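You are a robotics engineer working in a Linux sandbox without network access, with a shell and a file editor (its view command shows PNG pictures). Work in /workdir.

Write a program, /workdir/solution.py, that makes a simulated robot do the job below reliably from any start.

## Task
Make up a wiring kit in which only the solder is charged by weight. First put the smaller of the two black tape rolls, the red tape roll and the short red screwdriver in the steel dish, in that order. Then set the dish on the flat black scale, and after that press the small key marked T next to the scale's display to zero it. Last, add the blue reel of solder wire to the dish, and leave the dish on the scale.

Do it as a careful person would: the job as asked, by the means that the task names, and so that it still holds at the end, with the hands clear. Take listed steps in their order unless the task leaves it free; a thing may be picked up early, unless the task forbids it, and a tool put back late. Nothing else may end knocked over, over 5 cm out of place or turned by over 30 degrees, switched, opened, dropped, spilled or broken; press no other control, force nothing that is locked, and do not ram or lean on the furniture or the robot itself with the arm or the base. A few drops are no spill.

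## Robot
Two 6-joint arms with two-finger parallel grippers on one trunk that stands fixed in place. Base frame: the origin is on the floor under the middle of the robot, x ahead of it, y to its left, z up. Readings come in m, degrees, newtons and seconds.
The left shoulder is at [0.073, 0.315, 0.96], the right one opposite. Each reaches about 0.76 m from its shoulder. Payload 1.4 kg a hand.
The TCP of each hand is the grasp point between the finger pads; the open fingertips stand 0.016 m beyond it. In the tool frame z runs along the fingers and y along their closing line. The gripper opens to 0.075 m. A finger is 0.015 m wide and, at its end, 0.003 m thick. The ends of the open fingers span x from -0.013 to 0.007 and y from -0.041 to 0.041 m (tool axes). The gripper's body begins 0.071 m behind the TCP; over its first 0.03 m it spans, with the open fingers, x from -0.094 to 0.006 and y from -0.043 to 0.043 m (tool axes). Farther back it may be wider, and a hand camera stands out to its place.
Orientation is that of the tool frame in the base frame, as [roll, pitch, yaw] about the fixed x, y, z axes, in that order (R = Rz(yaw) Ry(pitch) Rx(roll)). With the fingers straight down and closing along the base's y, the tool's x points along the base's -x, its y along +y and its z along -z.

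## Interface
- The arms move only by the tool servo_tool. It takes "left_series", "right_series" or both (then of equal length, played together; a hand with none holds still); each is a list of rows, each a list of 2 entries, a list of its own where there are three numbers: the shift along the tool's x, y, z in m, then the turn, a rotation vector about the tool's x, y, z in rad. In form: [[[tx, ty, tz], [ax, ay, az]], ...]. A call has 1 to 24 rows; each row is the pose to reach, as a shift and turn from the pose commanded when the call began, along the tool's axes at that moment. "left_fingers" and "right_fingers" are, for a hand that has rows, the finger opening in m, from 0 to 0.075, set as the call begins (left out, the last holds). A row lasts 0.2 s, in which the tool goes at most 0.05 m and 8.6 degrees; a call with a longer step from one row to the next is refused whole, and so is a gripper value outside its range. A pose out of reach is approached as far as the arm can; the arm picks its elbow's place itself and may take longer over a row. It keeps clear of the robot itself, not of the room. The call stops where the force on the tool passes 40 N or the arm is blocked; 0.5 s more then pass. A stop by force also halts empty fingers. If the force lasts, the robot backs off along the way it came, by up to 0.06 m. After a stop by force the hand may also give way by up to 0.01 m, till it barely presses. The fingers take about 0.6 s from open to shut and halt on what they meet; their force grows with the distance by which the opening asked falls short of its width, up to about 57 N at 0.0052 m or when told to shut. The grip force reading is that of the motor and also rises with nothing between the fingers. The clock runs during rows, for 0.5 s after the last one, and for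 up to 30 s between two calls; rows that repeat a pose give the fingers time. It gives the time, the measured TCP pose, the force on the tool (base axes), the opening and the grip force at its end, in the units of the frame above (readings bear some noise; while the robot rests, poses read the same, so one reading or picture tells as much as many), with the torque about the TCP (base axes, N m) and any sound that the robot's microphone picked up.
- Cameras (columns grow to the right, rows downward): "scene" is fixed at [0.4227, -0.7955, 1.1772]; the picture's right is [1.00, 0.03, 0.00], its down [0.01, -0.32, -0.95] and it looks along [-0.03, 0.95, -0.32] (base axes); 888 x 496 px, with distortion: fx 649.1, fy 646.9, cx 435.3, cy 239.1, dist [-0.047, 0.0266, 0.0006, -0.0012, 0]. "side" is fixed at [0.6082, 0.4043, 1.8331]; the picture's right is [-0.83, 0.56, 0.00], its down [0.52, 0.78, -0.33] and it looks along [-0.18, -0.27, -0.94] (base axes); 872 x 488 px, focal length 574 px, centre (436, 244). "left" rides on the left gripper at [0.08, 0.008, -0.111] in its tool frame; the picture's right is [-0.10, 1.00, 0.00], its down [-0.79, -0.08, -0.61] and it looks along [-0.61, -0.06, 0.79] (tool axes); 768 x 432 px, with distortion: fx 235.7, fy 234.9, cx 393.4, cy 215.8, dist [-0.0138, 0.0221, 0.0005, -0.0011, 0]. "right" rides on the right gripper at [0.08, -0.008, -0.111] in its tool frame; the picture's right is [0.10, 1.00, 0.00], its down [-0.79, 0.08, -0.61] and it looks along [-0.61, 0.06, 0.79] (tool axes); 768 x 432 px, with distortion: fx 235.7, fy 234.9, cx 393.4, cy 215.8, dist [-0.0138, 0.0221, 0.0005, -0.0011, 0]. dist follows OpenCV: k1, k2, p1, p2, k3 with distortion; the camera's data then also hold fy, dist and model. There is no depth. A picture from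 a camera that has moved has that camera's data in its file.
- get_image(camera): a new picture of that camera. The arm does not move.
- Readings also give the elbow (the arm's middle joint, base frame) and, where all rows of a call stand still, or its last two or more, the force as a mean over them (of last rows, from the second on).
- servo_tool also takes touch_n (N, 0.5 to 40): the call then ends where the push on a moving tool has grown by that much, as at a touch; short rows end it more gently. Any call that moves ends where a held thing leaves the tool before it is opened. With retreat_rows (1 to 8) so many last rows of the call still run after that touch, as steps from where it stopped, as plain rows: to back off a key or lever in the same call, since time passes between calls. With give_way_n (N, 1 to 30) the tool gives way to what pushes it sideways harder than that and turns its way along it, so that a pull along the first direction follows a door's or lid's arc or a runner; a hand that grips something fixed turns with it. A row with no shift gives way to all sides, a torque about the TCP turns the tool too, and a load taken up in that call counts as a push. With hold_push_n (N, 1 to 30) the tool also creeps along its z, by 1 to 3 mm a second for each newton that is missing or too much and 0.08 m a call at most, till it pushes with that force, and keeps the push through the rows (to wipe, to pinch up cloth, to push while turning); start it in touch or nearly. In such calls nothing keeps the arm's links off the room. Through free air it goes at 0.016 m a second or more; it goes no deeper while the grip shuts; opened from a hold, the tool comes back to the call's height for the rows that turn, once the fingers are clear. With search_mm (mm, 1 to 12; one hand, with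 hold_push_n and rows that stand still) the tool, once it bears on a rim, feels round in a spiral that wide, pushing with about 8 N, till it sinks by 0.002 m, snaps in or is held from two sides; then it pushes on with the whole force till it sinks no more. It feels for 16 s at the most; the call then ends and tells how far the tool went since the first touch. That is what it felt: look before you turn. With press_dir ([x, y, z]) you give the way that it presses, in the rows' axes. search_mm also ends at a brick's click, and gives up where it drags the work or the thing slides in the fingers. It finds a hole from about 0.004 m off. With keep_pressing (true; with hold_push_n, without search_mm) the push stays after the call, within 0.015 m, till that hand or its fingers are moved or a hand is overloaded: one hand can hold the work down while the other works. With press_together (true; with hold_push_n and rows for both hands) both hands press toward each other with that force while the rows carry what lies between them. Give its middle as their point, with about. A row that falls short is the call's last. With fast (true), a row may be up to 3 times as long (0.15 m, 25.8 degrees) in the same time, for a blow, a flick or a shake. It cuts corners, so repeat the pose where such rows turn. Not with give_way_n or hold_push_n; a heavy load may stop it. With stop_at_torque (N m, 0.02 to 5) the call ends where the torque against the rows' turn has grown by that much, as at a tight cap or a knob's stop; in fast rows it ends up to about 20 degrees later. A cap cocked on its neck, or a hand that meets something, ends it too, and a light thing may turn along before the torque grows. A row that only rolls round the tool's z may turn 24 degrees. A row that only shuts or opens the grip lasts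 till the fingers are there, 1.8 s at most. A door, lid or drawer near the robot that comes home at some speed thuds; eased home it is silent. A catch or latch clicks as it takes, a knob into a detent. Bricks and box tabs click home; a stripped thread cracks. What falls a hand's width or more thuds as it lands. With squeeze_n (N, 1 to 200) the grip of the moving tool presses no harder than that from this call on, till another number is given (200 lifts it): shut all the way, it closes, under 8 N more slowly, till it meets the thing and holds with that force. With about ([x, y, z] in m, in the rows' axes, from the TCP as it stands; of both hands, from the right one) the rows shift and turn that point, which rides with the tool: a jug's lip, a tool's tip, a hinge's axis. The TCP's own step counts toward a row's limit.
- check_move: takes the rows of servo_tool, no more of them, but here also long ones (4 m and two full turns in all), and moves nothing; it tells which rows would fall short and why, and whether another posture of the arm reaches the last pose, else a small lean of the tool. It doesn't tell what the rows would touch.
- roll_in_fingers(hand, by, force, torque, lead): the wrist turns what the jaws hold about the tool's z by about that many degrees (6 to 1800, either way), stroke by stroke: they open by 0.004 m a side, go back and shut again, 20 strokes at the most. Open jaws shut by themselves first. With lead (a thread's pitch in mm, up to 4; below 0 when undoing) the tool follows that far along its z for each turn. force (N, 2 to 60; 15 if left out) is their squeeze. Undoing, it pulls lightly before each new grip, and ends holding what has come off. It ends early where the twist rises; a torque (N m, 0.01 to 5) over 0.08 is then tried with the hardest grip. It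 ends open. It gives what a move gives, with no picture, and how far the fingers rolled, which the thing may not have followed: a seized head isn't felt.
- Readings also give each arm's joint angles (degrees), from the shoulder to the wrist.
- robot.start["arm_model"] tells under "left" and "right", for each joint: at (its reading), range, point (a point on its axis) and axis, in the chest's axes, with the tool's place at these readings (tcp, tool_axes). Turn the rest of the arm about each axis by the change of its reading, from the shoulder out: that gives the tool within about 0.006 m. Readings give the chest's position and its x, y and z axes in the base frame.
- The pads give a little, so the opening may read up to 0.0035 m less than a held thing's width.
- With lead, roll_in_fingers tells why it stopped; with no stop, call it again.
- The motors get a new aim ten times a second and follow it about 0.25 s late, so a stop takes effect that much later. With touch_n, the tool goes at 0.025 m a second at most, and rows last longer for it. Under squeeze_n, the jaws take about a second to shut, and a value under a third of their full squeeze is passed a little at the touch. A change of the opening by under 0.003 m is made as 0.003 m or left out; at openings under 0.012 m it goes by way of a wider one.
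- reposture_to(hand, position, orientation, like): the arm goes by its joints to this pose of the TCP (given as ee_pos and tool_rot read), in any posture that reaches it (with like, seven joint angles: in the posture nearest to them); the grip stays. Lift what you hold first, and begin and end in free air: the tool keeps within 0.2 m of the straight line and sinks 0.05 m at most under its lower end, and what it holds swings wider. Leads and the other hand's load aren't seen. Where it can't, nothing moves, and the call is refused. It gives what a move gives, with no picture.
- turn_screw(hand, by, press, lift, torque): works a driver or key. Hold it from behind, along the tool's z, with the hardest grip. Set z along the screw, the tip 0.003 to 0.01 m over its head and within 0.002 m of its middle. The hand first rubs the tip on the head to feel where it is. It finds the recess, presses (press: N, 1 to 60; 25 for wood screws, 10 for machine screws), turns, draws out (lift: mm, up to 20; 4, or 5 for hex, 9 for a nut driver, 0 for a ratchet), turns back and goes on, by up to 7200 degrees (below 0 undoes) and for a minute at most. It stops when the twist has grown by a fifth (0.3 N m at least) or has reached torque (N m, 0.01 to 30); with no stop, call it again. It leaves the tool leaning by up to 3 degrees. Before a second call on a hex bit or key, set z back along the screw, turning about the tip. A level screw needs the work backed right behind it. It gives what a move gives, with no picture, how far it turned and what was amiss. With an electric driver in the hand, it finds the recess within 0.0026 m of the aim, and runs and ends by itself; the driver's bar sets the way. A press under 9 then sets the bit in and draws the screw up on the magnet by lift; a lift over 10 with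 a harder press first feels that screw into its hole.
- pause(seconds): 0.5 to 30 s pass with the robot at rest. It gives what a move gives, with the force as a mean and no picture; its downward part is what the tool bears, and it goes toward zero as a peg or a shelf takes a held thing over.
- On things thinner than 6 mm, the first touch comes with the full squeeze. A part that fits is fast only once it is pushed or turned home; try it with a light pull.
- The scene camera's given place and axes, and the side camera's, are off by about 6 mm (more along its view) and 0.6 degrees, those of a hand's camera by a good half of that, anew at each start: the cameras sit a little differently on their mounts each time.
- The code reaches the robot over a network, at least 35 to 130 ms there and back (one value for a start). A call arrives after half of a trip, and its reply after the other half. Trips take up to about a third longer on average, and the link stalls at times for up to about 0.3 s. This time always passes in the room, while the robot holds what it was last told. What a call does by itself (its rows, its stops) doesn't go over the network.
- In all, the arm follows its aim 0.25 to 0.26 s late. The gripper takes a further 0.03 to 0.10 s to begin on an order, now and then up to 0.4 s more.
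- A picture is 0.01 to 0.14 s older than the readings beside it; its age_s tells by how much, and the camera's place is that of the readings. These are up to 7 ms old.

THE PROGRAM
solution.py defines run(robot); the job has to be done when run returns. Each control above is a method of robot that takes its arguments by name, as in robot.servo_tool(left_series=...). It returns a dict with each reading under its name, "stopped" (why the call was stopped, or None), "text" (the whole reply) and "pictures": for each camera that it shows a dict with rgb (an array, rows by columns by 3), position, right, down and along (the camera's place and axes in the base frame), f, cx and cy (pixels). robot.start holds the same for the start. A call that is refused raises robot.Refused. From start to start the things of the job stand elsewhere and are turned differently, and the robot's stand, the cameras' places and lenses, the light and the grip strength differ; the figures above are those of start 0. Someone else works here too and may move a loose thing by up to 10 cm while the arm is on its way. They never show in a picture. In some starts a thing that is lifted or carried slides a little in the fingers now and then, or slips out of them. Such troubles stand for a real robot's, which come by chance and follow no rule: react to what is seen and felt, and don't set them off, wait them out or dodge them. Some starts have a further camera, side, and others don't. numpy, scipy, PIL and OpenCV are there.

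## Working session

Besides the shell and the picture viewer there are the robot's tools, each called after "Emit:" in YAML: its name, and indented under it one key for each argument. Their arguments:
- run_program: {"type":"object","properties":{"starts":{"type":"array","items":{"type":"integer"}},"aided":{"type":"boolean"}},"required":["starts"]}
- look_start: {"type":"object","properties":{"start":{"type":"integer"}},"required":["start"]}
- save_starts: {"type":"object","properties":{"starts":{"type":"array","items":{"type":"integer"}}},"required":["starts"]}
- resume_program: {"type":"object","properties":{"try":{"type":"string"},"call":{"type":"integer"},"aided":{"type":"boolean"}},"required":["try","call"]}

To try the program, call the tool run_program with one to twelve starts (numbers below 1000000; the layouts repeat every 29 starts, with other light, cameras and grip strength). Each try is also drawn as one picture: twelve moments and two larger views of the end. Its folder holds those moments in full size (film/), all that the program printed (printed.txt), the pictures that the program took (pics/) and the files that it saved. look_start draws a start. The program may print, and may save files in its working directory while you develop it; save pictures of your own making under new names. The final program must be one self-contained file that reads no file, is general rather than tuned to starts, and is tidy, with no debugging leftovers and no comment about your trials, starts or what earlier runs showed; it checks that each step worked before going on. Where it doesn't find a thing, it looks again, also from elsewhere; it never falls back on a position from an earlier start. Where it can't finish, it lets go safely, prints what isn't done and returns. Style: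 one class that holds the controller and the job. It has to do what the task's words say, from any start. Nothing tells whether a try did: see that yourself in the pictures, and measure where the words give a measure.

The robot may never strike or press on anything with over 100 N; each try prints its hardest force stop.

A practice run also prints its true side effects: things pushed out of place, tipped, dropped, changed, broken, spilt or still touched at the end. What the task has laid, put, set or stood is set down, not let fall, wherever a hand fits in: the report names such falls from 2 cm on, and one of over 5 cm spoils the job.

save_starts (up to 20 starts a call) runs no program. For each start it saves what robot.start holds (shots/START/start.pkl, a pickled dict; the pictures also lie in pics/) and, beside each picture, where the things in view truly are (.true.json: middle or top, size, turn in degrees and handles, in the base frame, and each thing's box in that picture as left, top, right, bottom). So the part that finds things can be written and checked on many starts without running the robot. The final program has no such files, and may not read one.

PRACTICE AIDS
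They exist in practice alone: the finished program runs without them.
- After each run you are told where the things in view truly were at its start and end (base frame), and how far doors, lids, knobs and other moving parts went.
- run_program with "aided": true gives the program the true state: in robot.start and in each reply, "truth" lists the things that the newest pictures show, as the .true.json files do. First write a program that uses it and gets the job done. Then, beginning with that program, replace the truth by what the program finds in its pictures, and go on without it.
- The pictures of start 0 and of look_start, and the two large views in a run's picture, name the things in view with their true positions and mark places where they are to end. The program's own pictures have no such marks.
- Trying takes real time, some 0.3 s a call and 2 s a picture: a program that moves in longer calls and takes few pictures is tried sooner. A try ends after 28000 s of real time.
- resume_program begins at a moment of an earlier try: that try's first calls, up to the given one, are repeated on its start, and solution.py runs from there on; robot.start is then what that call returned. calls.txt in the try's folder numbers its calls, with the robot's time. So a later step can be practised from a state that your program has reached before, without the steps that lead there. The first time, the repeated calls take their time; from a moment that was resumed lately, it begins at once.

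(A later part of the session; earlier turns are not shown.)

```bash
cd /workdir && cat src/b_camera.py src/c_things.py
```

```text
# ----------------------------------------------------------------- cameras

def camera_pose(shot):
    axes = np.transpose([shot["right"], shot["down"], shot["along"]])
    return make_pose(Rotation.from_matrix(axes).as_matrix(), shot["position"])


def project(view, points):
    """Pixels of points of the base frame; far outside the picture for points behind the camera."""
    local = np.float32(view.pose[:3, :3].T @ (points.reshape(-1, 3) - view.pose[:3, 3]).T)
    x, y = np.clip(local[:2] / np.maximum(local[2], 1e-4), -3, 3)
    k1, k2, p1, p2, k3 = view.dist.tolist()
    (fx, _, cx), (_, fy, cy), _ = view.lens.tolist()
    r2 = x * x + y * y
    radial = 1 + r2 * (k1 + r2 * (k2 + r2 * k3)) + 2 * (p2 * x + p1 * y)
    return np.stack([fx * (x * radial + p2 * r2) + cx, fy * (y * radial + p1 * r2) + cy], -1).reshape(points.shape[:-1] + (2,))


def sight_lines(view, pixels):
    """Unit rays through the pixels, in the camera's axes."""
    flat = cv2.undistortPointsIter(np.array(pixels, float).reshape(-1, 1, 2), view.lens, view.dist,
                                   None, None, (cv2.TERM_CRITERIA_COUNT, 20, 0))[:, 0]
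    return unit(np.c_[flat, np.ones(len(flat))])


def sample(image, pixels):
    """The image's values at a two-dimensional array of pixels; 0 outside it."""
    return cv2.remap(image, pixels, None, cv2.INTER_LINEAR)


def plane_grid(low, high, step, height):
    """Points of a level plane; x grows along the rows and y along the columns."""
    x, y = np.meshgrid(np.arange(low[0], high[0], step), np.arange(low[1], high[1], step))
    return np.stack([x, y, np.full_like(x, height)], -1)


def gripper_parts(gap):
    """Corners of the convex parts of the gripper, in the tool frame."""
    parts = [lattice([-0.094, FINGER_BACK], [-0.05, 0.05], [-0.064, -0.095]), lattice([-0.075, 0], [-0.034, 0.034], [-0.08, -0.16])]
    for side in (-1, 1):
        sections = [lattice([far, FINGER_BACK], side * (gap / 2 + np.array([0, thick])), [z]) for z, far, thick in FINGER]
        parts += [np.concatenate(pair) for pair in zip(sections, sections[1:])]
    return parts


def clear_part(view, mount, parts):
    """Mask of the pixels that these convex parts, which ride with the tool, do not hide."""
    mask = np.ones(view.rgb.shape[:2], np.float32)
    for part in parts:
        corners = project(Record(pose=mount, lens=view.lens, dist=view.dist), part)
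        cv2.fillConvexPoly(mask, cv2.convexHull(np.int32(corners.round())), 0)
    return cv2.erode(mask, np.ones((5, 5)))


def find_fingertips(views):
    """Rays to the tips of the open fingers, which are what stays dark in all pictures of one hand."""
    view, tips = views[0], []
    for expected in project(Record(pose=view.mount, lens=view.lens, dist=view.dist), FINGERTIPS):
        left, top = expected.astype(int) - 22
        patch = np.percentile([each.rgb[top:top + 45, left:left + 45].max(2) for each in views], 80, axis=0)
        patch = cv2.resize(patch, None, fx=4, fy=4, interpolation=cv2.INTER_CUBIC)
        dark = patch < (np.percentile(patch, 3) + np.median(patch)) / 2
        labels = ndimage.label(dark)[0]
        rows, columns = np.nonzero(labels == np.bincount(labels[-1][dark[-1]], minlength=2).argmax())
        end = rows <= rows.min() + 4
        tips.append([left + (columns[end].mean() - 1.5) / 4, top + (rows[end].mean() - 1.5) / 4])
    return sight_lines(view, tips)


def find_features(view, height):
    """SIFT features of the picture as seen from straight above, so that all views can be compared."""
    centre = view.pose[:3, 3]
    above = centre[2] - height
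    step = 0.7 * above / view.lens[0, 0]
    grid = plane_grid(centre - 1.9 * above - 0.05, centre + 1.9 * above + 0.05, 10 * step, height)
    seen = grid[sample(view.clear, project(view, grid)) > 0]
    grid = plane_grid(seen.min(0), seen.max(0) + step, step, height)
    pixels = project(view, grid)
    plan = sample(cv2.cvtColor(view.rgb, cv2.COLOR_RGB2GRAY), pixels)
    usable = cv2.erode(sample(view.clear, pixels), np.ones((9, 9)))
    keys, looks = cv2.SIFT_create(2000, contrastThreshold=0.015).detectAndCompute(plan, np.uint8(usable > 0.99))
    if not keys:
        return Record(places=np.zeros((0, 3)), rays=np.zeros((0, 3)), looks=np.zeros((0, 128)))
    places = grid[0, 0] + np.array([[*np.subtract(key.pt, 0.25), 0] for key in keys]) * step
    return Record(places=places, rays=sight_lines(view, project(view, places)),
                  looks=np.sqrt(looks / looks.sum(1, keepdims=True)))


def match_features(one, other):
    """Index pairs of features that look alike and fit one motion of the camera."""
    none = np.zeros((0, 2), int)
    if min(len(one.places), len(other.places)) < 15:
        return none
    likeness = one.looks @ other.looks.T
    likeness[cdist(one.places, other.places) > 0.12] = 0
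    first, second = np.arange(len(likeness)), likeness.argmax(1)
    best, mutual = likeness.max(1), likeness.argmax(0)[second] == first
    likeness[first, second] = 0
    pairs = np.c_[first, second][mutual & (1 - best < 0.64 * (1 - likeness.max(1)))]
    if len(pairs) < 15:
        return none
    flat = [rays[:, :2] / rays[:, 2:] for rays in (one.rays[pairs[:, 0]], other.rays[pairs[:, 1]])]
    fits = cv2.findEssentialMat(*flat, np.eye(3), cv2.USAC_MAGSAC, 0.999, 0.005)[1]
    return pairs[fits.ravel() > 0] if fits is not None and fits.sum() >= 15 else none


def link_features(features):
    """For every feature, numbered through all pictures: its picture and its landmark (-1: none)."""
    starts = np.cumsum([0] + [len(found.places) for found in features])
    links = np.concatenate([match_features(features[i], features[j]) + [starts[i], starts[j]]
                            for i in range(len(features)) for j in range(i)])
    graph = sparse.coo_matrix((np.ones(len(links)), links.T), shape=(starts[-1], starts[-1]))
    group = sparse.csgraph.connected_components(graph, directed=False)[1]
    picture = np.repeat(np.arange(len(features)), np.diff(starts))
    sightings = np.bincount(group)
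    sound = (sightings > 1) & (sightings == np.bincount(np.unique(np.c_[group, picture], axis=0)[:, 0]))
    return picture, np.where(sound, np.cumsum(sound) - 1, -1)[group]


def ray_misfit(poses, rays, points):
    """Angles between rays and their points, in units of the pixel noise, with their slopes for camera and point."""
    offsets = points - poses[..., :3, 3]
    towards, seen = unit(offsets), (poses[..., :3, :3] @ rays[..., None])[..., 0]
    by_point = (np.eye(3) - towards[:, :, None] * towards[:, None, :]) / norm(offsets, axis=1)[:, None, None]
    by_camera = np.concatenate([-by_point, skew(seen)], 2)
    return (towards - seen) / RAY_NOISE, by_camera / RAY_NOISE, by_point / RAY_NOISE


def block_matrix(blocks, columns, count):
    """Sparse matrix with one block in each block row."""
    rows, height, width = blocks.shape
    return sparse.bsr_matrix((blocks, columns, np.arange(rows + 1)), shape=(rows * height, count * width)).tocsr()


def slopes(function, at):
    value = function(at)
    return value, np.transpose([(function(at + step) - value) / 1e-6 for step in 1e-6 * np.eye(len(at))])


# ------------------------------------------------------------------ things

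def ring(radius, count=24, depth=0.0):
    return radius * direction(np.arange(count) * 360 / count) - depth * UP


def patch(xs, ys):
    return lattice(xs, ys, [0])


def drum(radius, height):
    return np.concatenate([ring(share * radius, 40, depth) for share in (0.3, 0.7, 1) for depth in np.linspace(0, height, 5)])


def box_edge(half_x, half_y, corner, grow):
    """Points along the straight sides of a rectangle, moved outward by grow."""
    along = np.linspace(-1, 1, 5)
    return np.r_[patch(along * (half_x - corner), [-half_y - grow, half_y + grow]),
                 patch([-half_x - grow, half_x + grow], along * (half_y - corner))]


def handle_side(side, grow):
    """Points along one side of the screwdriver's handle, moved outward by grow."""
    along, radius = np.array(HANDLE).T
    return np.c_[along, side * (radius + grow), 0 * along]


def cue(channel, absent, present, at, against=None):
    """Evidence for a thing: a channel's value at its points, or the contrast with other points."""
    return Record(channel=channel, middle=(absent + present) / 2, half=(present - absent) / 2, count=len(at),
                  points=at if against is None else np.r_[at, against])


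def pale_ring(absent, present, radius, beside, sectors):
    """One cue for each sector of a ring that is paler than the ring beside it."""
    return [cue("light", absent, present, at, against)
            for at, against in zip(np.split(ring(radius), sectors), np.split(ring(beside), sectors))]


# A thing's origin is the middle of its top face; for the screwdriver, the thickest place of its handle's axis,
# with x toward the blade; for the scale, the middle of its display, with x toward the key. The reel's x points
# to where the stiff end of its wire stands out. A likeness over "sure" tells a thing from all else on the bench;
# one over "faint" shows that it lies, partly covered, in the dish.
HANDLE = [(-0.013, 0.0105), (-0.006, 0.013), (0.002, 0.0135), (0.010, 0.012), (0.018, 0.0095), (0.028, 0.0075),
          (0.038, 0.0085)]                      # places along the screwdriver and its radius there
SHANK = [(0.048, 0.003), (0.056, 0.003), (0.064, 0.003), (0.072, 0.003)]
BUTT, FERRULE = -0.019, 0.044
SCALE_MIDDLE, SCALE_HALF = np.array([0.0, 0.0857, 0.0]), np.array([0.085, 0.11])
KEY = np.array([0.055, 0.0, 0.003])
DISH_RIM, DISH_FLOOR, DISH_DEPTH = 0.0745, 0.063, 0.028     # two radii, and from the rim down to the floor
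DISH_HEIGHT, DISH_FLARE = 0.043, 20
WIRE = np.linspace([0.029, -0.0017, 0.003], [0.038, -0.010, 0.018], 15)
ROLL_SIDES = {"black tape": 50, "red tape": -55}            # degrees round the dish from its far side
THINGS = {
    "black tape": Record(radius=0.023, height=0.019, weight=0.2, turns=1, sure=0.56, faint=0.38, solid=drum(0.023, 0.019), cues=[
        cue("light", 0.0, 0.2, ring(0.0176, 16), ring(0.021, 16)),
        *pale_ring(0.03, 0.17, 0.0176, 0.021, 4), *pale_ring(0.0, 0.12, 0.0176, 0.0143, 2),
        cue("light", 0.8, 0.5, ring(0.021, 12)), cue("red", 0.4, 0.2, ring(0.021, 12))]),
    "red tape": Record(radius=0.0285, height=0.016, weight=0.2, turns=1, sure=0.48, faint=0.22, solid=drum(0.0285, 0.016), cues=[
        cue("red", 0.2, 0.5, ring(0.0235, 12)), cue("red", 0.0, 0.45, ring(0.0265), ring(0.0305)),
        cue("red", 0.0, 0.45, ring(0.0215), ring(0.0172)), cue("red", 0.45, 0.25, ring(0.007, 6))]),
    "screwdriver": Record(radius=0.0135, height=0.0135, weight=0.4, turns=24, sure=0.6, faint=0.3, solid=np.concatenate(
        [ring(radius, 12)[:, [2, 0, 1]] + [along, 0, 0] for along, radius in HANDLE + SHANK]), cues=[
        cue("red", 0.2, 0.5, ring(0.007, 8)),
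        cue("red", 0.2, 0.5, patch([0.02, 0.028, 0.036], [-0.003, 0.003])),
        cue("red", 0.2, 0.5, patch([-0.006, 0, 0.006], [-0.009])), cue("red", 0.2, 0.5, patch([-0.006, 0, 0.006], [0.009])),
        cue("red", 0.0, 0.55, handle_side(1, -0.002), handle_side(1, 0.003)),
        cue("red", 0.0, 0.55, handle_side(-1, -0.002), handle_side(-1, 0.003)),
        cue("red", 0.0, 0.55, patch([BUTT + 0.003], [-0.003, 0.003]), patch([BUTT - 0.008], [-0.003, 0.003])),
        cue("red", 0.0, 0.55, patch([FERRULE - 0.003], [-0.003, 0.003]), patch([FERRULE + 0.007], [-0.003, 0.003])),
        cue("thin", 0.02, 0.12, patch(np.arange(0.05, 0.071, 0.004), [0]))]),
    "reel": Record(radius=0.026, height=0.028, weight=1.1, turns=1, sure=0.58, faint=0.3, solid=np.r_[drum(0.026, 0.028), WIRE], cues=[
        cue("blue", 0.05, 0.25, ring(0.0215, 12)), cue("blue", 0.0, 0.3, ring(0.019), ring(0.015)),
        cue("blue", 0.0, 0.3, ring(0.0245), ring(0.028)), cue("light", 0.6, 0.9, ring(0.0135, 8))]),
    "dish": Record(radius=DISH_RIM, height=DISH_HEIGHT, weight=3.9, turns=1, sure=0.56, solid=np.concatenate(
        [ring(DISH_RIM + share * (DISH_FLOOR - DISH_RIM), 120, share * DISH_DEPTH) for share in np.linspace(0, 1, 8)]
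        + [ring(share * DISH_FLOOR, 150, DISH_HEIGHT) for share in (0.3, 0.65, 1)]), cues=[
        cue("edge", 0.0, 0.08, ring(DISH_RIM)), cue("across", 0.0, 0.2, ring(DISH_RIM - 0.002, 48), ring(DISH_RIM + 0.002, 48)),
        cue("edge", 0.0, 0.05, ring(DISH_RIM, 48), ring(DISH_RIM + 0.005, 48)),
        cue("edge", 0.0, 0.08, ring(DISH_FLOOR, 36, DISH_DEPTH)), cue("colour", 0.4, 0.2, ring(0.07, 16, 0.005))]),
    "scale": Record(radius=0.06, height=0.018, turns=36, sure=0.56, solid=SCALE_MIDDLE + patch(
        *[np.linspace(-half, half, 40) for half in SCALE_HALF]), cues=[
        cue("green", 0.0, 0.04, patch([-0.008, 0.008], [-0.008, 0.008])),
        cue("light", 0.0, 0.5, box_edge(0.03, 0.012, 0.003, -0.0012), box_edge(0.03, 0.012, 0.003, 0.0012)),
        cue("light", 0.0, 0.3, box_edge(0.03, 0.012, 0.005, -0.003), box_edge(0.03, 0.012, 0.005, 0.006)),
        cue("light", 0.8, 0.5, patch([-0.06, -0.045, 0.04, 0.07], [0.02, 0.035])),
        cue("light", 0.0, 0.25, patch([-0.003, 0, 0.003], [0.0035]) + KEY, patch([-0.003, 0, 0.003], [0.012]) + KEY)]),
}


SCALE_OUTLINE = [cue("light", 0.0, 0.25, SCALE_MIDDLE + box_edge(*SCALE_HALF, 0.02, 0.005),
                     SCALE_MIDDLE + box_edge(*SCALE_HALF, 0.02, -0.005))]
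KIT = ["black tape", "red tape", "screwdriver"]


def add_channels(view, bench):
    """Colour channels of a picture, balanced on the brightest part of the bench."""
    pixels = project(view, plane_grid(*WORKSPACE, 0.005, bench))
    colours = sample(view.rgb, pixels)[sample(view.clear, pixels) > 0.99].astype(np.float32)
    view.white = np.maximum(np.median(colours[colours.min(1) >= np.percentile(colours.min(1), 85)], axis=0), 120)
    tone = view.rgb / view.white
    red, green, blue = cv2.split(tone)
    most, least, light = tone.max(2), tone.min(2), np.sqrt(tone.mean(2))
    view.channels = {"light": light, "across": light,
                     "edge": np.hypot(cv2.Sobel(light, -1, 1, 0), cv2.Sobel(light, -1, 0, 1)) / 8,
                     "thin": cv2.dilate(np.abs(light - cv2.medianBlur(light, 5)), np.ones((2, 2))),
                     "red": (red - green - 0.7 * np.abs(green - blue)) / (red + 0.12),
                     "blue": (blue - red) / (blue + 0.12), "colour": (most - least) / (most + 0.25),
                     "green": (green - (red + blue) / 2) / (green + 0.12) * (least > 0.6 * most)}


def view_worth(offsets):
    """How much a camera at these offsets from a thing tells about it: the nearer and steeper, the more."""
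    distance = norm(offsets, axis=-1)
    return np.clip(offsets[..., 2] / distance - 0.3, 0, 1) * np.minimum(0.3 / distance, 1.5) ** 2


def likeness(cues, poses, views):
    """From 0 to 1: how well all the cues are met at each pose, over the views that show it."""
    met, seen = np.zeros((2, len(cues), len(poses)))
    for view in views:
        worth = view_worth(view.pose[:3, 3] - poses[:, :3, 3])
        near = np.flatnonzero(worth > 0.1)
        for index, each in enumerate(cues if len(near) else []):
            pixels = project(view, transform(poses[near], each.points))
            value, clear = sample(view.channels[each.channel], pixels), sample(view.clear, pixels) > 0.99
            if len(each.points) > each.count:
                value, clear = value[:, :each.count] - value[:, each.count:], clear[:, :each.count] & clear[:, each.count:]
            value = np.abs(value) if each.channel == "across" else value
            met[index, near] += worth[near] * (clear * (0.5 + 0.5 * np.tanh((value - each.middle) / each.half))).mean(1)
            seen[index, near] += worth[near] * clear.mean(1)
    return np.exp(np.log((met + 0.01) / (seen + 0.08)).mean(0))


def refine(cues, pose, views, reach):
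    """Climb to the best pose nearby; reach is the first step for each part of a shift and turn."""
    random = np.random.default_rng(0)
    for shrink in (1, 1, 0.6, 0.6, 0.4, 0.25, 0.15, 0.1):
        poses = np.r_[[pose], nudged(pose, shrink * random.uniform(-1, 1, (100, 6)) * reach)]
        scores = likeness(cues, poses, views)
        pose = poses[scores.argmax()]
    return pose, scores.max()


def region(low, high, heights):
    """The places to try in a search of a rectangle."""
    return lattice(np.arange(low[0], high[0], 0.003), np.arange(low[1], high[1], 0.003), heights)


def search(thing, views, places):
    """The best pose for a thing at or near these places, and its likeness there."""
    def scored(cues, poses):
        return np.concatenate([likeness(cues, part, views) for part in np.array_split(poses, len(poses) // 5000 + 1)])

    places = places[np.argsort(-scored(thing.cues[:1], level_pose(places)))[:max(300, len(places) // 80)]]
    poses = level_pose(places[:, None], np.arange(thing.turns) * 360 / thing.turns).reshape(-1, 4, 4)
    scores, found = scored(thing.cues, poses), []
    for _ in range(3):
        best = poses[scores.argmax()]
        found.append(refine(thing.cues, best, views, [0.002, 0.002, 0, 0, 0, 0.09 * (thing.turns > 1)]))
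        scores[norm(difference(poses, best) * [1, 1, 1, 0, 0, 0.02], axis=1) < 0.014] = 0
    pose, score = max(found, key=lambda candidate: candidate[1])
    if thing is THINGS["reel"]:
        poses = level_pose(pose[:3, 3], np.arange(0, 360, 3))
        pose = poses[likeness([cue("thin", 0.02, 0.12, WIRE)], poses, views).argmax()]
    return pose, score


def shows_zero(scale, view):
    """Whether the writing on the display is as narrow as "0 g": ink beside its middle, none toward its ends."""
    pose, score = refine(THINGS["scale"].cues, scale, [view], [0.002, 0.002, 0, 0, 0, 0.03])
    face = plane_grid((-0.027, -0.0075), (0.027, 0.0075), 0.0005, 0)
    light = sample(view.channels["light"], project(view, transform(pose, face)))
    ink = cv2.morphologyEx(light, cv2.MORPH_BLACKHAT, np.ones((1, 11))).mean(0)
    middle, ends = ([ink[np.abs(face[0, :, 0] - side * place) < half].mean() for side in (-1, 1)]
                    for place, half in ((0.009, 0.005), (0.022, 0.004)))
    return score > 0.5 and min(middle) > 0.04 and max(ends) < 0.2 * min(middle)


# ----------------------------------------------------------------- clutter

def clutter_votes(view):
    """For each pixel, a little above 0 where something stands in the way and down to -1 where the bench is bare."""
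    tone = view.rgb / view.white
    pale = np.clip((tone.min(2) - 0.4) / 0.2, 0, 1) * np.clip((tone.min(2) / (tone.max(2) + 1e-3) - 0.6) / 0.15, 0, 1)
    small = cv2.resize(view.rgb, None, fx=0.25, fy=0.25, interpolation=cv2.INTER_AREA)
    ground = cv2.resize(cv2.medianBlur(small, 27), view.rgb.shape[1::-1]) / view.white
    even = np.clip(2 - np.abs(np.sqrt(tone) - np.sqrt(ground)).max(2) / 0.1, 0, 1)
    bare = np.float32(np.maximum(pale, even * np.where(ground.max(2) > 0.4, 1, 0.35)))
    bare = cv2.dilate(cv2.erode(bare, np.ones((5, 5))), np.ones((3, 3)))
    return (0.2 - 1.2 * bare) * view.clear


def find_clutter(views, bench):
    """Points that fill whatever stands on the bench: the space through which no picture shows it bare."""
    cells = np.float32(plane_grid(*WORKSPACE, 0.004, bench) + np.arange(0.004, 0.16, 0.005)[:, None, None, None] * UP)
    rows = cells.reshape(-1, cells.shape[2], 3)
    filled = sum(sample(clutter_votes(view), project(view, rows)) for view in views).reshape(cells.shape[:3]) > 0.7
    cores = ndimage.binary_erosion(filled[6:], np.ones((1, 3, 3)))      # thin streaks over low things have none
    filled[6:] = ndimage.binary_dilation(cores, np.ones((3, 3, 3)), iterations=3, mask=filled[6:])
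    labels = ndimage.label(filled, np.ones((3, 3, 3)))[0]
    sizes = np.bincount(labels.ravel())[labels] * filled
    real = sizes > np.where(np.isin(labels, labels[:6]), 20, 250)       # a small speck must stand on the bench
    return cells[np.logical_or.accumulate(real[::-1])[::-1]]


def fence_behind(scale, outward):
    """Points for a wall beyond the scale's far, outer edges; a pale wall does not show in the clutter."""
    middle = transform(scale, SCALE_MIDDLE[None])[0]
    offsets = lattice(np.arange(0.02, 0.22, 0.01), outward * np.arange(0.05, 0.22, 0.01), np.arange(0, 0.24, 0.01))
    return middle + offsets[(np.abs(offsets @ scale[:3, :2]) > SCALE_HALF + 0.005).any(1)]


def gripper_outline(gap):
    """Points on the fingers, the body and the camera, in the tool frame."""
    parts = [lattice(np.linspace(-0.094, FINGER_BACK, 6), np.linspace(-0.05, 0.05, 6), [-0.064]),
             lattice([-0.08, -0.044, -0.005], [-0.036, 0, 0.036], [-0.1, -0.14, -0.18]),
             lattice([0.066, 0.083, 0.103], [-0.025, 0, 0.025], [-0.098, -0.117, -0.136]), lattice([0.025, 0.045], [0], [-0.12])]
    ends, fars, thicks = np.array(FINGER[::-1]).T
    for z in (0.016, 0.009, 0.002, -0.006, -0.015, -0.025, -0.036, -0.047):
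        outer = gap / 2 + np.interp(z, ends, thicks)
        parts.append(lattice(np.linspace(np.interp(z, ends, fars), FINGER_BACK, 3), [-outer, outer], [z]))
    return np.concatenate(parts)


def crowding(poses, outline, obstacles, bench, margin):
    """For each pose of the tool and each point of its outline, how far it comes within the margin of anything."""
    points = transform(poses, outline)
    distance = np.minimum(obstacles.query(points, distance_upper_bound=np.max(margin))[0], points[..., 2] - bench + 0.006)
    return np.maximum(1 - distance / margin, 0) ** 3
```

```bash
cd /workdir && cat exp/e2.py; cat build.py; cat tools/ed.py; cat tools/dry.sh; cat tools/dry.py; ls tools runs
```

```text
from tracer import traced
def run(robot):
    traced(globals(),robot,Recorder,lambda k:k.work())
"""build.py [experiment.py]: solution.py = parts (+ recorder and experiment)"""
import sys, glob
src=''.join(open(f).read() for f in sorted(glob.glob('/workdir/src/*.py')))
open('/workdir/core.py','w').write(src)
if len(sys.argv)>1:
    if sys.argv[1]=='-': sys.exit()
    src+='\n\nimport sys; sys.path.insert(0,"/workdir/tools")\nfrom hook import Recorder\n'+open(sys.argv[1]).read()
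open('/workdir/solution.py','w').write(src)
def sub(p,*pairs):
    s=open(p).read()
    for a,b in pairs:
        assert s.count(a)==1,(p,a,s.count(a))
        s=s.replace(a,b)
    open(p,'w').write(s)
def between(p,a,b,new):
    s=open(p).read(); i=s.index(a); j=s.index(b,i); open(p,'w').write(s[:i]+new+s[j:])
python3 /tmp/dry.py runs/$1 2>&1 | grep  'plan\|REACH\|PRINT\|Err\|look' | sed 's/ \+/ /g; s/res=.*//; s/0\.\([0-9]\{3\}\)[0-9]/.\1/g'| cut -c1-150 | awk '/look/{printf " %s",$7; next}{printf "\n%s",$0}'
import sys; sys.path[:0]=['/workdir/tools']
from dev import *; import tracer
run=sys.argv[1]
R,k0,V=calibrated(run)
D=Dry(R.start); D.log=[]; D.truth={}; t0=time.time(); D.note=lambda *a: print(f'{time.time()-t0:.0f}s',*a) if 'settle' not in a[0] and 'fingers' not in a[0] else 0
K=WiringKit; core.STIFFNESS=1e9
def look(s,h):
    a=s.arms[h]; a.view=V[0]; return Record(pose=s.tool(h)@a.mount,support=0,angles=s.angles(h))
K.look=look; K.confirm=lambda *a:True; K.grips=lambda *a:True
def fingers(s,h,o): D.r[h+'_finger_gap']=o or D.r[h+'_finger_gap']-.001; D.r[h+'_gripper_force']=0; s.reply=D.r
K.fingers=fingers
op=K.pick
def pick(s,n,p): op(s,n,p); fingers(s,s.held.hand,2*THINGS[n].radius*(n!='dish'))

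def find(s,h,n):
    W=[]
    for i in range(2): s.travel(h,s.viewpoint(h,s.poses[n][:3,3],THINGS[n].radius,W)); W.append(s.look(h))
K.find=find
K.survey=lambda s,v:V; K.inspect_dish=lambda s,h:s.find(h,'dish'); core.shows_zero=lambda *a:True
def cal(s,v):
    s.landmarks=k0.landmarks; s.bench=k0.bench
    for h in SIDES: s.park(h); s.arms[h].view=V[0]
K.calibrate=cal
F=os.path.abspath(run+'/found3.pkl'); memo=pickle.load(open(F,'rb')) if os.path.exists(F) else {}; osr=core.search
def srch(t,*a):
    n=[k for k in THINGS if THINGS[k] is t][0]
    if n not in memo: memo[n]=osr(t,*a); pickle.dump(memo,open(F,'wb'))
    return memo[n]
core.search=srch
os.chdir('/tmp'); tracer.install(K,D,vars(core))
k=K(D); k.work()
pickle.dump(D.path,open('/tmp/path.pkl','wb'))
runs:
003_start0
004_start0
004_start2
004_start3
004_start9
005_start0
005_start7
006_start0
007_start0
008_start1
008_start12
008_start19
008_start25
008_start3
008_start9
009_start1
009_start12
009_start19
009_start3
009_start9
010_start0
010_start19
011_start0
012_start0
013_start0
014_start0
014_start1
014_start19
014_start3
015_start0
015_start3
015_start34
015_start35
015_start41
015_start46
015_start47
015_start52
016_start0
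017_start0
018_start47
018_start60
018_start62
018_start66
018_start68
018_start69
018_start71
018_start72
018_start73
018_start77
018_start83
018_start84
019_start47
019_start60
019_start71
019_start73
019_start74
019_start84
020_start71
021_start71
022_start71
022_start74
022_start78
022_start79
022_start80
022_start85
022_start86

tools:
__pycache__
ba.py
cache.py
calls.py
crops.py
dev.py
disp.py
dry.py
dry.sh
ed.py
fr.py
geo.py
hmap.py
hook.py
kin.py
lg.sh
lk.py
lows.sh
mont.py
mv.py
path.py
plans.py
raw.py
reg.py
restock.py
sd.py
slide.py
sum.py
summ.py
tips.py
tracer.py
```

```bash
cd /workdir && cat tools/plans.py tools/dev.py tools/tracer.py tools/hook.py tools/sum.py
```

```text
import sys; sys.path[:0]=['/workdir/tools']
from dev import *
runs=[os.path.dirname(f) for f in sorted(glob.glob('/workdir/runs/*/stock2.pkl'))]
def kit(d):
    S=pickle.load(open(d+'/stock2.pkl','rb')); k=WiringKit(Replay(d)); k.poses,k.clutter,k.bench,k.outward=S['poses'],S['clutter'],S['bench'],S['outward']; return k
def frame(k):
    a,b=k.poses['screwdriver'][:3,3],k.poses['dish'][:3,3]; return level_pose([a[0],a[1],k.bench],bearing(a-b))
def hlt(p):
    z=p[:3,2]; h=bearing(p[:3,1])-90
    return f'h{wrapped(h):.0f} l{np.degrees(np.arcsin(z@direction(h))):.0f} t{-np.degrees(np.arcsin(z@direction(h+90))):.0f}'
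K=[kit(d) for d in runs]
P=np.concatenate([np.unique(np.round(transform(np.linalg.inv(frame(k)),k.clutter)/.005),axis=0) for k in K]); u,c=np.unique(P,axis=0,return_counts=True)
pool=u[c>=.25*len(K)]*.005; tree=KDTree(pool[pool[:,2]>.03])
def clear(k,g,gap):
    O=gripper_outline(gap); return tree.query(transform(np.linalg.inv(frame(k))@g,O[O[:,2]<-.06]))[0].min()*1e3
if __name__=='__main__':
  for d,k in zip(runs,K):
    out=f'{d.split("start")[1]:>3} '
    for n in KIT+['reel']:
        if n=='reel':
            h,g,o=k.plan_pinch(); out+=f'| dish {h[0]} {hlt(g)} c{clear(k,g,o):.0f} '; k.note_pose('dish',k.seats_on_scale()[0,0])
        h,g,o=k.plan_grasp(n); q=np.degrees(inverse(k.arms[h],g)[0][2]); out+=f'| {n[:3]} {hlt(g)} c{clear(k,g,o):.0f} q{q:.0f} '
        k.poses[n]=k.seats_in_dish(n).reshape(-1,4,4)[0]
    print(out)
import sys, time, pickle, glob, os; sys.path[:0]=['/workdir','/workdir/tools']
import core; from core import *
from hook import *; from mont import mont
np.set_printoptions(linewidth=200,suppress=True,precision=1)
def surveyed(run):
    R=Replay(run); k=WiringKit(R); V=[]
    while len(V)<19:
        n,kw,r=R.L[R.i+1]
        if n=='get_image': V.append(k.picture(kw['camera']))
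        else: k.reply=getattr(R,n)()
    for h,a in k.arms.items(): a.tips=find_fingertips([v for v in V if v.hand==h])
    return R,k,V
class Dry:
    """kinematic stand-in: checks row limits and reach"""
    class Refused(Exception): pass
    def __init__(s,start):
        s.start=start; s.r=dict(start); s.k=WiringKit(s); s.cmd={h:s.k.reading(h) for h in SIDES}; s.path=[]
    def servo_tool(s,**k):
        s.r=dict(s.r,stopped=None,text='')
        for h in SIDES:
            if h+'_series' not in k: continue
            rows=np.array(k[h+'_series']); assert 1<=len(rows)<=24
            P=s.cmd[h]@make_pose(Rotation.from_rotvec(rows[:,1]).as_matrix(),rows[:,0]); A=np.concatenate([[s.cmd[h]],P]); d=difference(A[1:],A[:-1])
            assert norm(d[:,:3],axis=1).max()<0.05 and np.degrees(norm(d[:,3:],axis=1).max())<8.6,(norm(d[:,:3],axis=1).max(),np.degrees(norm(d[:,3:],axis=1).max()))
            q,m=inverse(s.k.arms[h],P)
            if m.min()<0: print('OUT OF REACH',h,m.min(),P[m.argmin(),:3,3])
            s.cmd[h]=P[-1]; s.path+=[(h,p) for p in P]
            s.r[h+'_ee_pos']=P[-1,:3,3]; s.r[h+'_tool_rot']=Rotation.from_matrix(P[-1,:3,:3]).as_euler('xyz',degrees=True); s.r[h+'_joint angles']=np.insert(np.degrees(q[-1]),2,0)
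        return s.r
def calibrated(run,fresh=False):
    f=run+'/cal.pkl'; R,k,V=surveyed(run)
    if os.path.exists(f) and not fresh:
        poses,errs,k.landmarks=pickle.load(open(f,'rb'))
        for h in errs: k.arms[h].errors=errs[h]
        k.bench=np.percentile(k.landmarks.points[:,2],10)
        for v,p in zip(V,poses): v.pose=p; v.clear=clear_part(v,nudged(v.mount,errs[v.hand][12:]),gripper_parts(OPEN))
    else:
        k.calibrate(V); pickle.dump(([v.pose for v in V],{h:a.errors for h,a in k.arms.items()},k.landmarks),open(f,'wb'))
    return R,k,V
def later(R,k):
    """remaining looks of a run"""
    out=[]
    while R.i<R.stop:
        n,kw,r=R.L[R.i+1]
        if n=='get_image':
            v=k.look(kw['camera']); v.call=R.i; v.truth=dict(R.truth); out.append(v)
        else: k.reply=getattr(R,n)()
    return out
def bgr(v): return v.rgb[...,::-1].copy()
def up(im): return np.ascontiguousarray(np.swapaxes(im,0,1)[::-1,::-1])
TN={'black tape':'black tape','red tape':'red tape','screwdriver':'short screwdriver','reel':'solder reel','dish':'steel parts dish','scale':'kitchen scale'}
def trueplace(name,tr):
    t=tr[TN[name]]; c=np.array(t['centre']); y=t.get('yaw',0)
    if name=='scale': return np.r_[c+[0,0,0.009]-0.0857*direction(y+90.),y]
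    if name=='screwdriver': return np.r_[c-0.028*direction(y+107.)+[0,0,0.0035],y+107]
    if name=='reel': return np.r_[c+[0,0,0.005]-0.0045*direction(float(y)),0]
    return np.r_[c+[0,0,t['size'][2]/2],0]

def pl(pose): return np.r_[pose[:3,3],bearing(pose[:3,0])]
def perr(pose,tp):
    e=(pl(pose)-tp)*[1e3,1e3,1e3,1]; e[3]=wrapped(e[3]); return e
def looks(run,which=None):
    """the looks of a traced run, with pictures"""
    run=run if '/' in run else '/workdir/runs/'+run
    Ls=pickle.load(open(run+'/looks.pkl','rb')); F=sorted([f for f in glob.glob(run+'/pics/*.png') if not os.path.basename(f).startswith('000')],key=lambda f:int(os.path.basename(f).split('_')[0]))
    off=len(F)-Ls[-1]['index']; out=[]
    for i in (range(len(Ls)) if which is None else which):
        v=Record(**Ls[i]); v.rgb=cv2.imread(F[v.index-1])[...,::-1].copy(); v.n=i
        v.clear=clear_part(v,nudged(v.mount,v.errors[12:]),gripper_parts(v.gap)+v.load); add_channels(v,v.bench); out.append(v)
    return out
def drawn(v,mask=True,things=True):
    im=bgr(v)
    if mask: cv2.drawContours(im,cv2.findContours(np.uint8(v.clear<0.5),cv2.RETR_LIST,cv2.CHAIN_APPROX_NONE)[0],-1,(255,255,0),1)
    for n,p in (v.poses.items() if things else []):
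        if v.held and v.held.name==n: p=v.tool@v.held.pose
        th=THINGS[n]; pts={'scale':np.r_[box_edge(.03,.012,0,0),[KEY],SCALE_MIDDLE+box_edge(*SCALE_HALF,0,0)],'screwdriver':np.r_[handle_side(1,0),handle_side(-1,0)]}.get(n,ring(th.radius,24))
        for q in project(v,transform(p,pts)): cv2.circle(im,np.int32(q.round()),1,(255,0,255),-1)
    return im
def joint_log(run,hand):
    """call, rows, commanded joints (per row), read joints"""
    L=pickle.load(open(f'/workdir/runs/{run}/log.pkl','rb')); k=WiringKit(Record(start=L[0][2])); arm=k.arms[hand]; cmd=arm.command; out=[]
    for i,(n,kw,r) in enumerate(L):
        if n not in('servo_tool','pause'): continue
        k.reply=r
        if n=='pause': P=cmd[None]
        elif hand+'_series' not in kw: continue
        else:
            rows=np.array(kw[hand+'_series']); P=cmd@make_pose(Rotation.from_rotvec(rows[:,1]).as_matrix(),rows[:,0])
        rd=k.reading(hand); cmd=rd if r['stopped'] or 'out of reach' in r['text'] else P[-1]
        q=np.degrees(inverse(arm,np.r_[P,[rd]])[0]); out.append(Record(call=i,c=q[:-1],q=q[-1],raw=np.degrees(k.angles(hand)),t=r['time_s'],reading=rd,command=cmd,reply=r))
    return out,arm
# development only: logs the steps of the job
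import numpy as np, pickle, time, sys, traceback
def install(K,R,G):
    """wrap methods of class K with logging to recorder R; G: globals of the solution"""
    looks=[]; depth=[0]
    def fp(p):
        z=p[:3,2]; h=G['bearing'](p[:3,1])-90
        return f'({p[0,3]:.4f},{p[1,3]:.4f},{p[2,3]:.4f} h{G["wrapped"](h):.0f} lean{np.degrees(np.arcsin(np.clip(z@G["direction"](h),-1,1))):.0f} tilt{-np.degrees(np.arcsin(np.clip(z@G["direction"](h+90),-1,1))):.0f})'
    def f(a):
        if isinstance(a,np.ndarray):
            if a.shape==(4,4): return fp(a) if a[2,2]<0 else f'[{a[0,3]:.4f},{a[1,3]:.4f},{a[2,3]:.4f} y{G["bearing"](a[:3,0]):.0f} t{np.degrees(a[0,2]):.0f},{np.degrees(a[1,2]):.0f}]'
            return str((a*1000).round(1)) if a.size<=6 else f'<{a.shape}>'
        if isinstance(a,(tuple,)): return ' '.join(f(x) for x in a)
        if isinstance(a,list): return f'<{len(a)}>'
        if isinstance(a,(float,np.floating)): return f'{a:.4f}'
        if isinstance(a,(str,bool,int,np.bool_)): return str(a)
        return ''
    def wrap(name,extra=None,before=False):
        if not hasattr(K,name): return
        g=getattr(K,name)
        def w(s,*a,**k):
            if before: R.note(' '*depth[0]+'>'+name,f(a))
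            depth[0]+=1; n=len(R.log)
            try: r=g(s,*a,**k)
            except RuntimeError as e:
                R.note(' '*depth[0]+name,'RAISED',e); raise
            finally: depth[0]-=1
            if not before or extra: R.note(' '*depth[0]+name,f(a),'->',f(r),extra(s,a,r,len(R.log)-n) if extra else '')
            return r
        setattr(K,name,w)
    def lag(s,a,r,n):
        h=a[0]; return f'n={n} lag={f(G["difference"](s.arms[h].command,s.reading(h))[:3])} F={s.reply[h+"_contact_force"]}'
    def look(s,a,r,n):
        d={k:v for k,v in vars(r).items() if k not in('rgb','channels','clear')}
        d.update(call=len(R.log)-1,gap=s.gap(a[0]),load=s.load(a[0]),held=s.held,poses=dict(s.poses),truth=dict(R.truth),errors=s.arms[a[0]].errors,tool=s.tool(a[0]),bench=s.bench,index=sum(1 for x in R.log if x[0]=='get_image'))
        if s.held: d['held']=G['Record'](**vars(s.held))
        looks.append(d); return f'#{len(looks)-1} s{r.support} q3={np.degrees(r.angles[2]):.0f} res={(s.arms[a[0]].residual*[1e3,1e3,1e3,57,57,57]).round(1)}'
    def stock(s,a,r,n):
        for n,p in s.poses.items(): R.note('  ',n,f(p))
        pickle.dump(dict(poses=s.poses,clutter=s.clutter,bench=s.bench,landmarks=s.landmarks,errors={h:s.arms[h].errors for h in s.arms},outward=s.outward),open('stock.pkl','wb'))
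        return f'bench {s.bench:.4f}'
    for n in 'put_in_dish move_dish zero_scale pick set_down approach recover put_back inspect_dish'.split(): wrap(n,before=True)
    for n in 'plan_grasp plan_pinch plan_release plan_press lower confirm'.split(): wrap(n)
    wrap('travel',lambda s,a,r,n:f'n={n} off={f(G["difference"](s.tool(a[0]),a[1])[:3])}')
    wrap('settle',lag); wrap('look',look); wrap('take_stock',stock); wrap('fingers',lambda s,a,r,n:f'gap {s.gap(a[0])} {s.reply[a[0]+"_gripper_force"]}')
    wrap('find',lambda s,a,r,n:f(s.poses[a[1]]),True); wrap('measure_grip',lambda s,a,r,n:f(s.tool(s.held.hand)@s.held.pose) if s.held else 'lost')
    names={id(t.cues):n for n,t in G['THINGS'].items()}
    inside=[0]
    def wrapf(name):
        g=G[name]
        def w(*a):
            inside[0]+=1; r=g(*a); inside[0]-=1
            if not inside[0]:
                cues=a[0].cues if name=='search' else a[0]
                R.note(' '*depth[0]+name,names.get(id(cues),'?'),f(r[0]),f'{r[1]:.2f}',(f'shift {f(r[0][:3,3]-a[1][:3,3])}' if name=='refine' else f'views {len(a[1])}'))
            return r
        G[name]=w
    wrapf('search'); wrapf('refine'); G['print']=lambda *a:(print(*a),R.note('PRINT',*a))
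    return looks
def traced(G,robot,Recorder,body):
    R=Recorder(robot); K=G['WiringKit']; looks=install(K,R,G)
    try: body(K(R))
    except Exception: R.note(traceback.format_exc()); print(traceback.format_exc()[-300:])
    finally: R.save(); pickle.dump(looks,open('looks.pkl','wb'))
# development only: records every call of the robot
import pickle, time, numpy as np
class Recorder:
    def __init__(s,robot):
        s._r=robot; s.Refused=robot.Refused; s.start=robot.start; s.log=[('start',{},robot.start)]; s.truth={}
        s._see(robot.start); s.out=open('log.txt','w'); s.t0=time.time()
    def _see(s,r):
        for t in r.get('truth') or []:
            n=t['name']
            if n=='insulating tape': n='black tape' if t['size'][0]<0.05 else 'red tape'
            s.truth[n]=dict(t,call=len(s.log)-1)
    def note(s,*a): print(f'[{len(s.log)-1} {time.time()-s.t0:.0f}s]',*a,file=s.out,flush=True)
    def __getattr__(s,name):
        f=getattr(s._r,name)
        def g(**k):
            r=f(**k); s.log.append((name,k,r)); s._see(r); return r
        return g
    def save(s):
        L=[]
        for n,k,r in s.log:
            r=dict(r); r['pictures']={c:{a:b for a,b in p.items() if a!='rgb'} for c,p in (r.get('pictures') or {}).items()}; L.append((n,k,r))
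        pickle.dump(L,open('log.pkl','wb'))
def load(run):
    import cv2
    L=pickle.load(open(run+'/log.pkl','rb'))
    import glob
    F={c:sorted(glob.glob(f'{run}/pics/*_{c}.png'),key=lambda f:int(f.split('/')[-1].split('_')[0])) for c in ('left','right','side','scene')}
    for i,(n,k,r) in enumerate(L):
        for c,p in r['pictures'].items():
            if F[c]: p['rgb']=cv2.imread(F[c].pop(0))[...,::-1].copy()
    return L
class Replay:
    class Refused(Exception): pass
    class End(BaseException): pass
    def __init__(s,run,stop=None):
        s.L=load(run); s.start=s.L[0][2]; s.i=0; s.stop=stop or len(s.L)-1; s.truth={}; s.log=[0]; s._see(s.start)
    _see=Recorder._see
    def note(s,*a): print(f'[{s.i}]',*a)
    def __getattr__(s,name):
        if name.startswith('_'): raise AttributeError(name)
        def g(**k):
            if s.i>=s.stop: raise Replay.End
            s.i+=1; s.log.append(0); n,_,r=s.L[s.i]; assert n==name,(s.i,n,name); s._see(r); return r
        return g
import sys,pickle,glob,re,os,numpy as np
# sum.py 015 : one summary per traced try
def name(t):
    n=t['name']
    return ('black' if min(sorted(t['size'])[1:])<0.05 else 'red') if n=='insulating tape' else {'short screwdriver':'driver','solder reel':'reel','steel parts dish':'dish','kitchen scale':'scale'}.get(n,n)
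for d in sorted(sum((glob.glob(f'/workdir/runs/{a}*') for a in sys.argv[1:]),[]),key=lambda d:(d.split('/')[-1][:3],int(d.split('start')[-1]))):
    if not os.path.exists(d+'/log.pkl'): print(d,'no log'); continue
    L=pickle.load(open(d+'/log.pkl','rb')); T={}; first={}; moved={}; prev={}
    for i,(n,k,r) in enumerate(L):
        for t in r.get('truth') or []:
            m=name(t); c=np.array(t['centre'])*1e3; T[m]=t; first.setdefault(m,c)
            if m in prev and np.linalg.norm(c-prev[m])>8 and 'left_ee_pos' in r and 'string' not in m:
                near=min(np.linalg.norm(np.array(r[h+'_ee_pos'])*1e3-c) for h in('left','right'))
                if abs(c[2]-prev[m][2])<3 and near>60 and not(m in('black','red','driver','reel','dish') and c[2]>first[m][2]+8): moved.setdefault(m,[]).append(i)
            prev[m]=c
    log=open(d+'/log.txt').read().splitlines()
    s=f"{os.path.basename(d)} L{int(d.split('start')[-1])%29} calls {len(L)} t {L[-1][2].get('time_s',0):.0f}"
    if 'dish' in T:
        D=np.array(T['dish']['centre'])*1e3; S=np.array(T['scale']['centre'])*1e3
        s+=f" dish off {np.linalg.norm((D-S)[:2]):.0f} z{D[2]:.0f} t{T['dish']['tilt']} |"
        for m in('black','red','driver','reel'):
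            c=np.array(T[m]['centre'])*1e3-D; s+=f" {m} r{np.linalg.norm(c[:2]):.0f} z{c[2]:+.0f} t{T[m]['tilt']}"
        s+=''.join(f" | {m} off {np.linalg.norm(prev[m]-first[m]):.0f}" for m in prev if m not in('black','red','driver','reel','dish') and 'string' not in m and np.linalg.norm(prev[m]-first[m])>10)
    print(s, 'MOVED '+str(moved) if moved else '')
    for l in log:
        if 'PRINT' in l and 'made up' not in l or 'Error' in l: print('    ',re.sub(r' \d+s\] PRINT( Mishap:)?',']',l)[:140])
```

```bash
cd /workdir && for r in runs/01[5-9]* runs/02*; do echo -n "$r: "; grep -h 'plan_pinch' $r/log.txt 2>/dev/null | head -2 | cut -c1-120 | tr '\n' '|'; echo; done; ls runs/022_start80; ls shots | tr '\n' ' '
```

```text
runs/015_start0: [179 443s]    plan_pinch  -> left (0.3419,0.3259,0.7956 h89 lean2 tilt19) 0.0300 |[206 522s]    plan_pinch  -> left (0.3803,-0.0149,0.7925 h-31 lean8 tilt-21) 0.0300 |
runs/015_start3: [142 422s]    plan_pinch  -> right (0.3201,0.1787,0.7927 h135 lean1 tilt21) 0.0300 |[153 441s]    plan_pinch  -> right (0.3193,0.1811,0.7927 h135 lean1 tilt21) 0.0300 |
runs/015_start34: [141 391s]    plan_pinch  -> left (0.2781,0.2811,0.8041 h89 lean2 tilt19) 0.0300 |
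runs/015_start35: [154 423s]    plan_pinch  -> left (0.3662,0.3133,0.7903 h89 lean33 tilt17) 0.0300 |
runs/015_start41: [154 436s]    plan_pinch  -> left (0.3674,0.2799,0.7927 h74 lean32 tilt17) 0.0300 |
runs/015_start46: [151 426s]    plan_pinch  -> left (0.3384,0.2897,0.7892 h75 lean30 tilt18) 0.0300 |[159 442s]    plan_pinch  -> right (0.3978,0.2085,0.7904 h0 lean30 tilt-17) 0.0300 |
runs/015_start47: [158 443s]    plan_pinch  -> right (0.4323,0.1646,0.7946 h15 lean31 tilt-18) 0.0300 |[169 473s]    plan_pinch  -> right (0.4331,0.1673,0.7946 h15 lean31 tilt-18) 0.0300 |
runs/015_start52: [174 469s]    plan_pinch  -> right (0.4083,0.2068,0.7918 h-0 lean30 tilt-20) 0.0300 |[184 489s]    plan_pinch  -> right (0.3477,0.2496,0.7941 h104 lean33 tilt17) 0.0300 |
runs/016_start0: 
runs/017_start0: 
runs/018_start47: 
runs/018_start60: 
runs/018_start62: [181 644s]    plan_pinch  -> left (0.3687,0.2699,0.7973 h-91 lean27 tilt-18) 0.0300 |[190 668s]    plan_pinch  -> left (0.3699,0.2696,0.7973 h-91 lean27 tilt-18) 0.0300 |
runs/018_start66: [159 606s]    plan_pinch  -> right (0.3146,0.2436,0.7943 h104 lean32 tilt17) 0.0300 |
runs/018_start68: [160 648s]    plan_pinch  -> left (0.3599,0.3183,0.8014 h89 lean33 tilt17) 0.0300 |[170 672s]    plan_pinch  -> left (0.3619,0.3168,0.8014 h89 lean33 tilt17) 0.0300 |
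runs/018_start69: [141 577s]    plan_pinch  -> left (0.3556,0.2923,0.7933 h74 lean32 tilt16) 0.0300 |
runs/018_start71: [149 601s]    plan_pinch  -> left (0.3560,0.2857,0.7919 h74 lean32 tilt16) 0.0300 |
runs/018_start72: [168 633s]    plan_pinch  -> left (0.3429,0.3008,0.7872 h74 lean33 tilt16) 0.0300 |
runs/018_start73: [134 712s]    plan_pinch  -> left (0.2928,0.3194,0.7866 h-76 lean17 tilt-19) 0.0300 |
runs/018_start77: [147 608s]    plan_pinch  -> left (0.3438,0.3289,0.7885 h89 lean32 tilt17) 0.0300 |
runs/018_start83: [151 594s]    plan_pinch  -> left (0.3295,0.3304,0.7945 h89 lean32 tilt17) 0.0300 |
runs/018_start84: [154 728s]    plan_pinch  -> left (0.3499,0.2858,0.7881 h-91 lean28 tilt-18) 0.0300 |[199 875s]    plan_pinch  -> right (0.4577,-0.1130,0.8072 h44 lean32 tilt16) 0.0300 |
runs/019_start47: [153 389s]    plan_pinch  -> right (0.3556,0.2247,0.7904 h90 lean31 tilt17) 0.0300 |
runs/019_start60: [140 389s]    plan_pinch  -> left (0.3108,0.2787,0.7876 h74 lean32 tilt16) 0.0300 |
runs/019_start71: [164 418s]    plan_pinch  -> left (0.3559,0.2833,0.7918 h74 lean32 tilt16) 0.0300 |
runs/019_start73: [155 415s]    plan_pinch  -> left (0.2945,0.3251,0.7846 h89 lean32 tilt16) 0.0300 |
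runs/019_start74: [220 597s]    plan_pinch  -> left (0.4589,0.2874,0.7853 h45 lean30 tilt-16) 0.0300 |
runs/019_start84: [133 375s]    plan_pinch  -> left (0.3506,0.2866,0.7894 h-91 lean28 tilt-18) 0.0300 |
runs/020_start71: 
runs/021_start71: 
runs/022_start71: [147 401s]    plan_pinch  -> left (0.3554,0.2853,0.7904 h74 lean32 tilt16) 0.0300 |
runs/022_start74: [140 372s]    plan_pinch  -> left (0.3463,0.3306,0.7850 h89 lean33 tilt17) 0.0300 |
runs/022_start78: [152 404s]    plan_pinch  -> left (0.3437,0.2833,0.7878 h-91 lean27 tilt-17) 0.0300 |
runs/022_start79: [175 451s]    plan_pinch  -> right (0.3625,0.2429,0.7946 h104 lean33 tilt17) 0.0300 |
runs/022_start80: [153 387s]    plan_pinch  -> right (0.3589,0.2497,0.7911 h104 lean32 tilt17) 0.0300 |[177 444s]    plan_pinch  -> right (0.3597,0.2541,0.7911 h104 lean32 tilt17) 0.0300 |
runs/022_start85: [140 373s]    plan_pinch  -> left (0.2921,0.3311,0.7919 h89 lean33 tilt17) 0.0300 |[147 392s]    plan_pinch  -> left (0.2926,0.3309,0.7919 h89 lean33 tilt17) 0.0300 |
runs/022_start86: [162 403s]    plan_pinch  -> left (0.2978,0.3165,0.7937 h89 lean32 tilt17) 0.0300 |
calls.txt
film
film.png
log.pkl
log.txt
looks.pkl
pics
printed.txt
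solution.py
stock.pkl
0 1 10 11 12 13 14 15 16 17 18 19 2 20 21 22 23 24 25 26 27 28 3 4 5 6 7 8 9 
```

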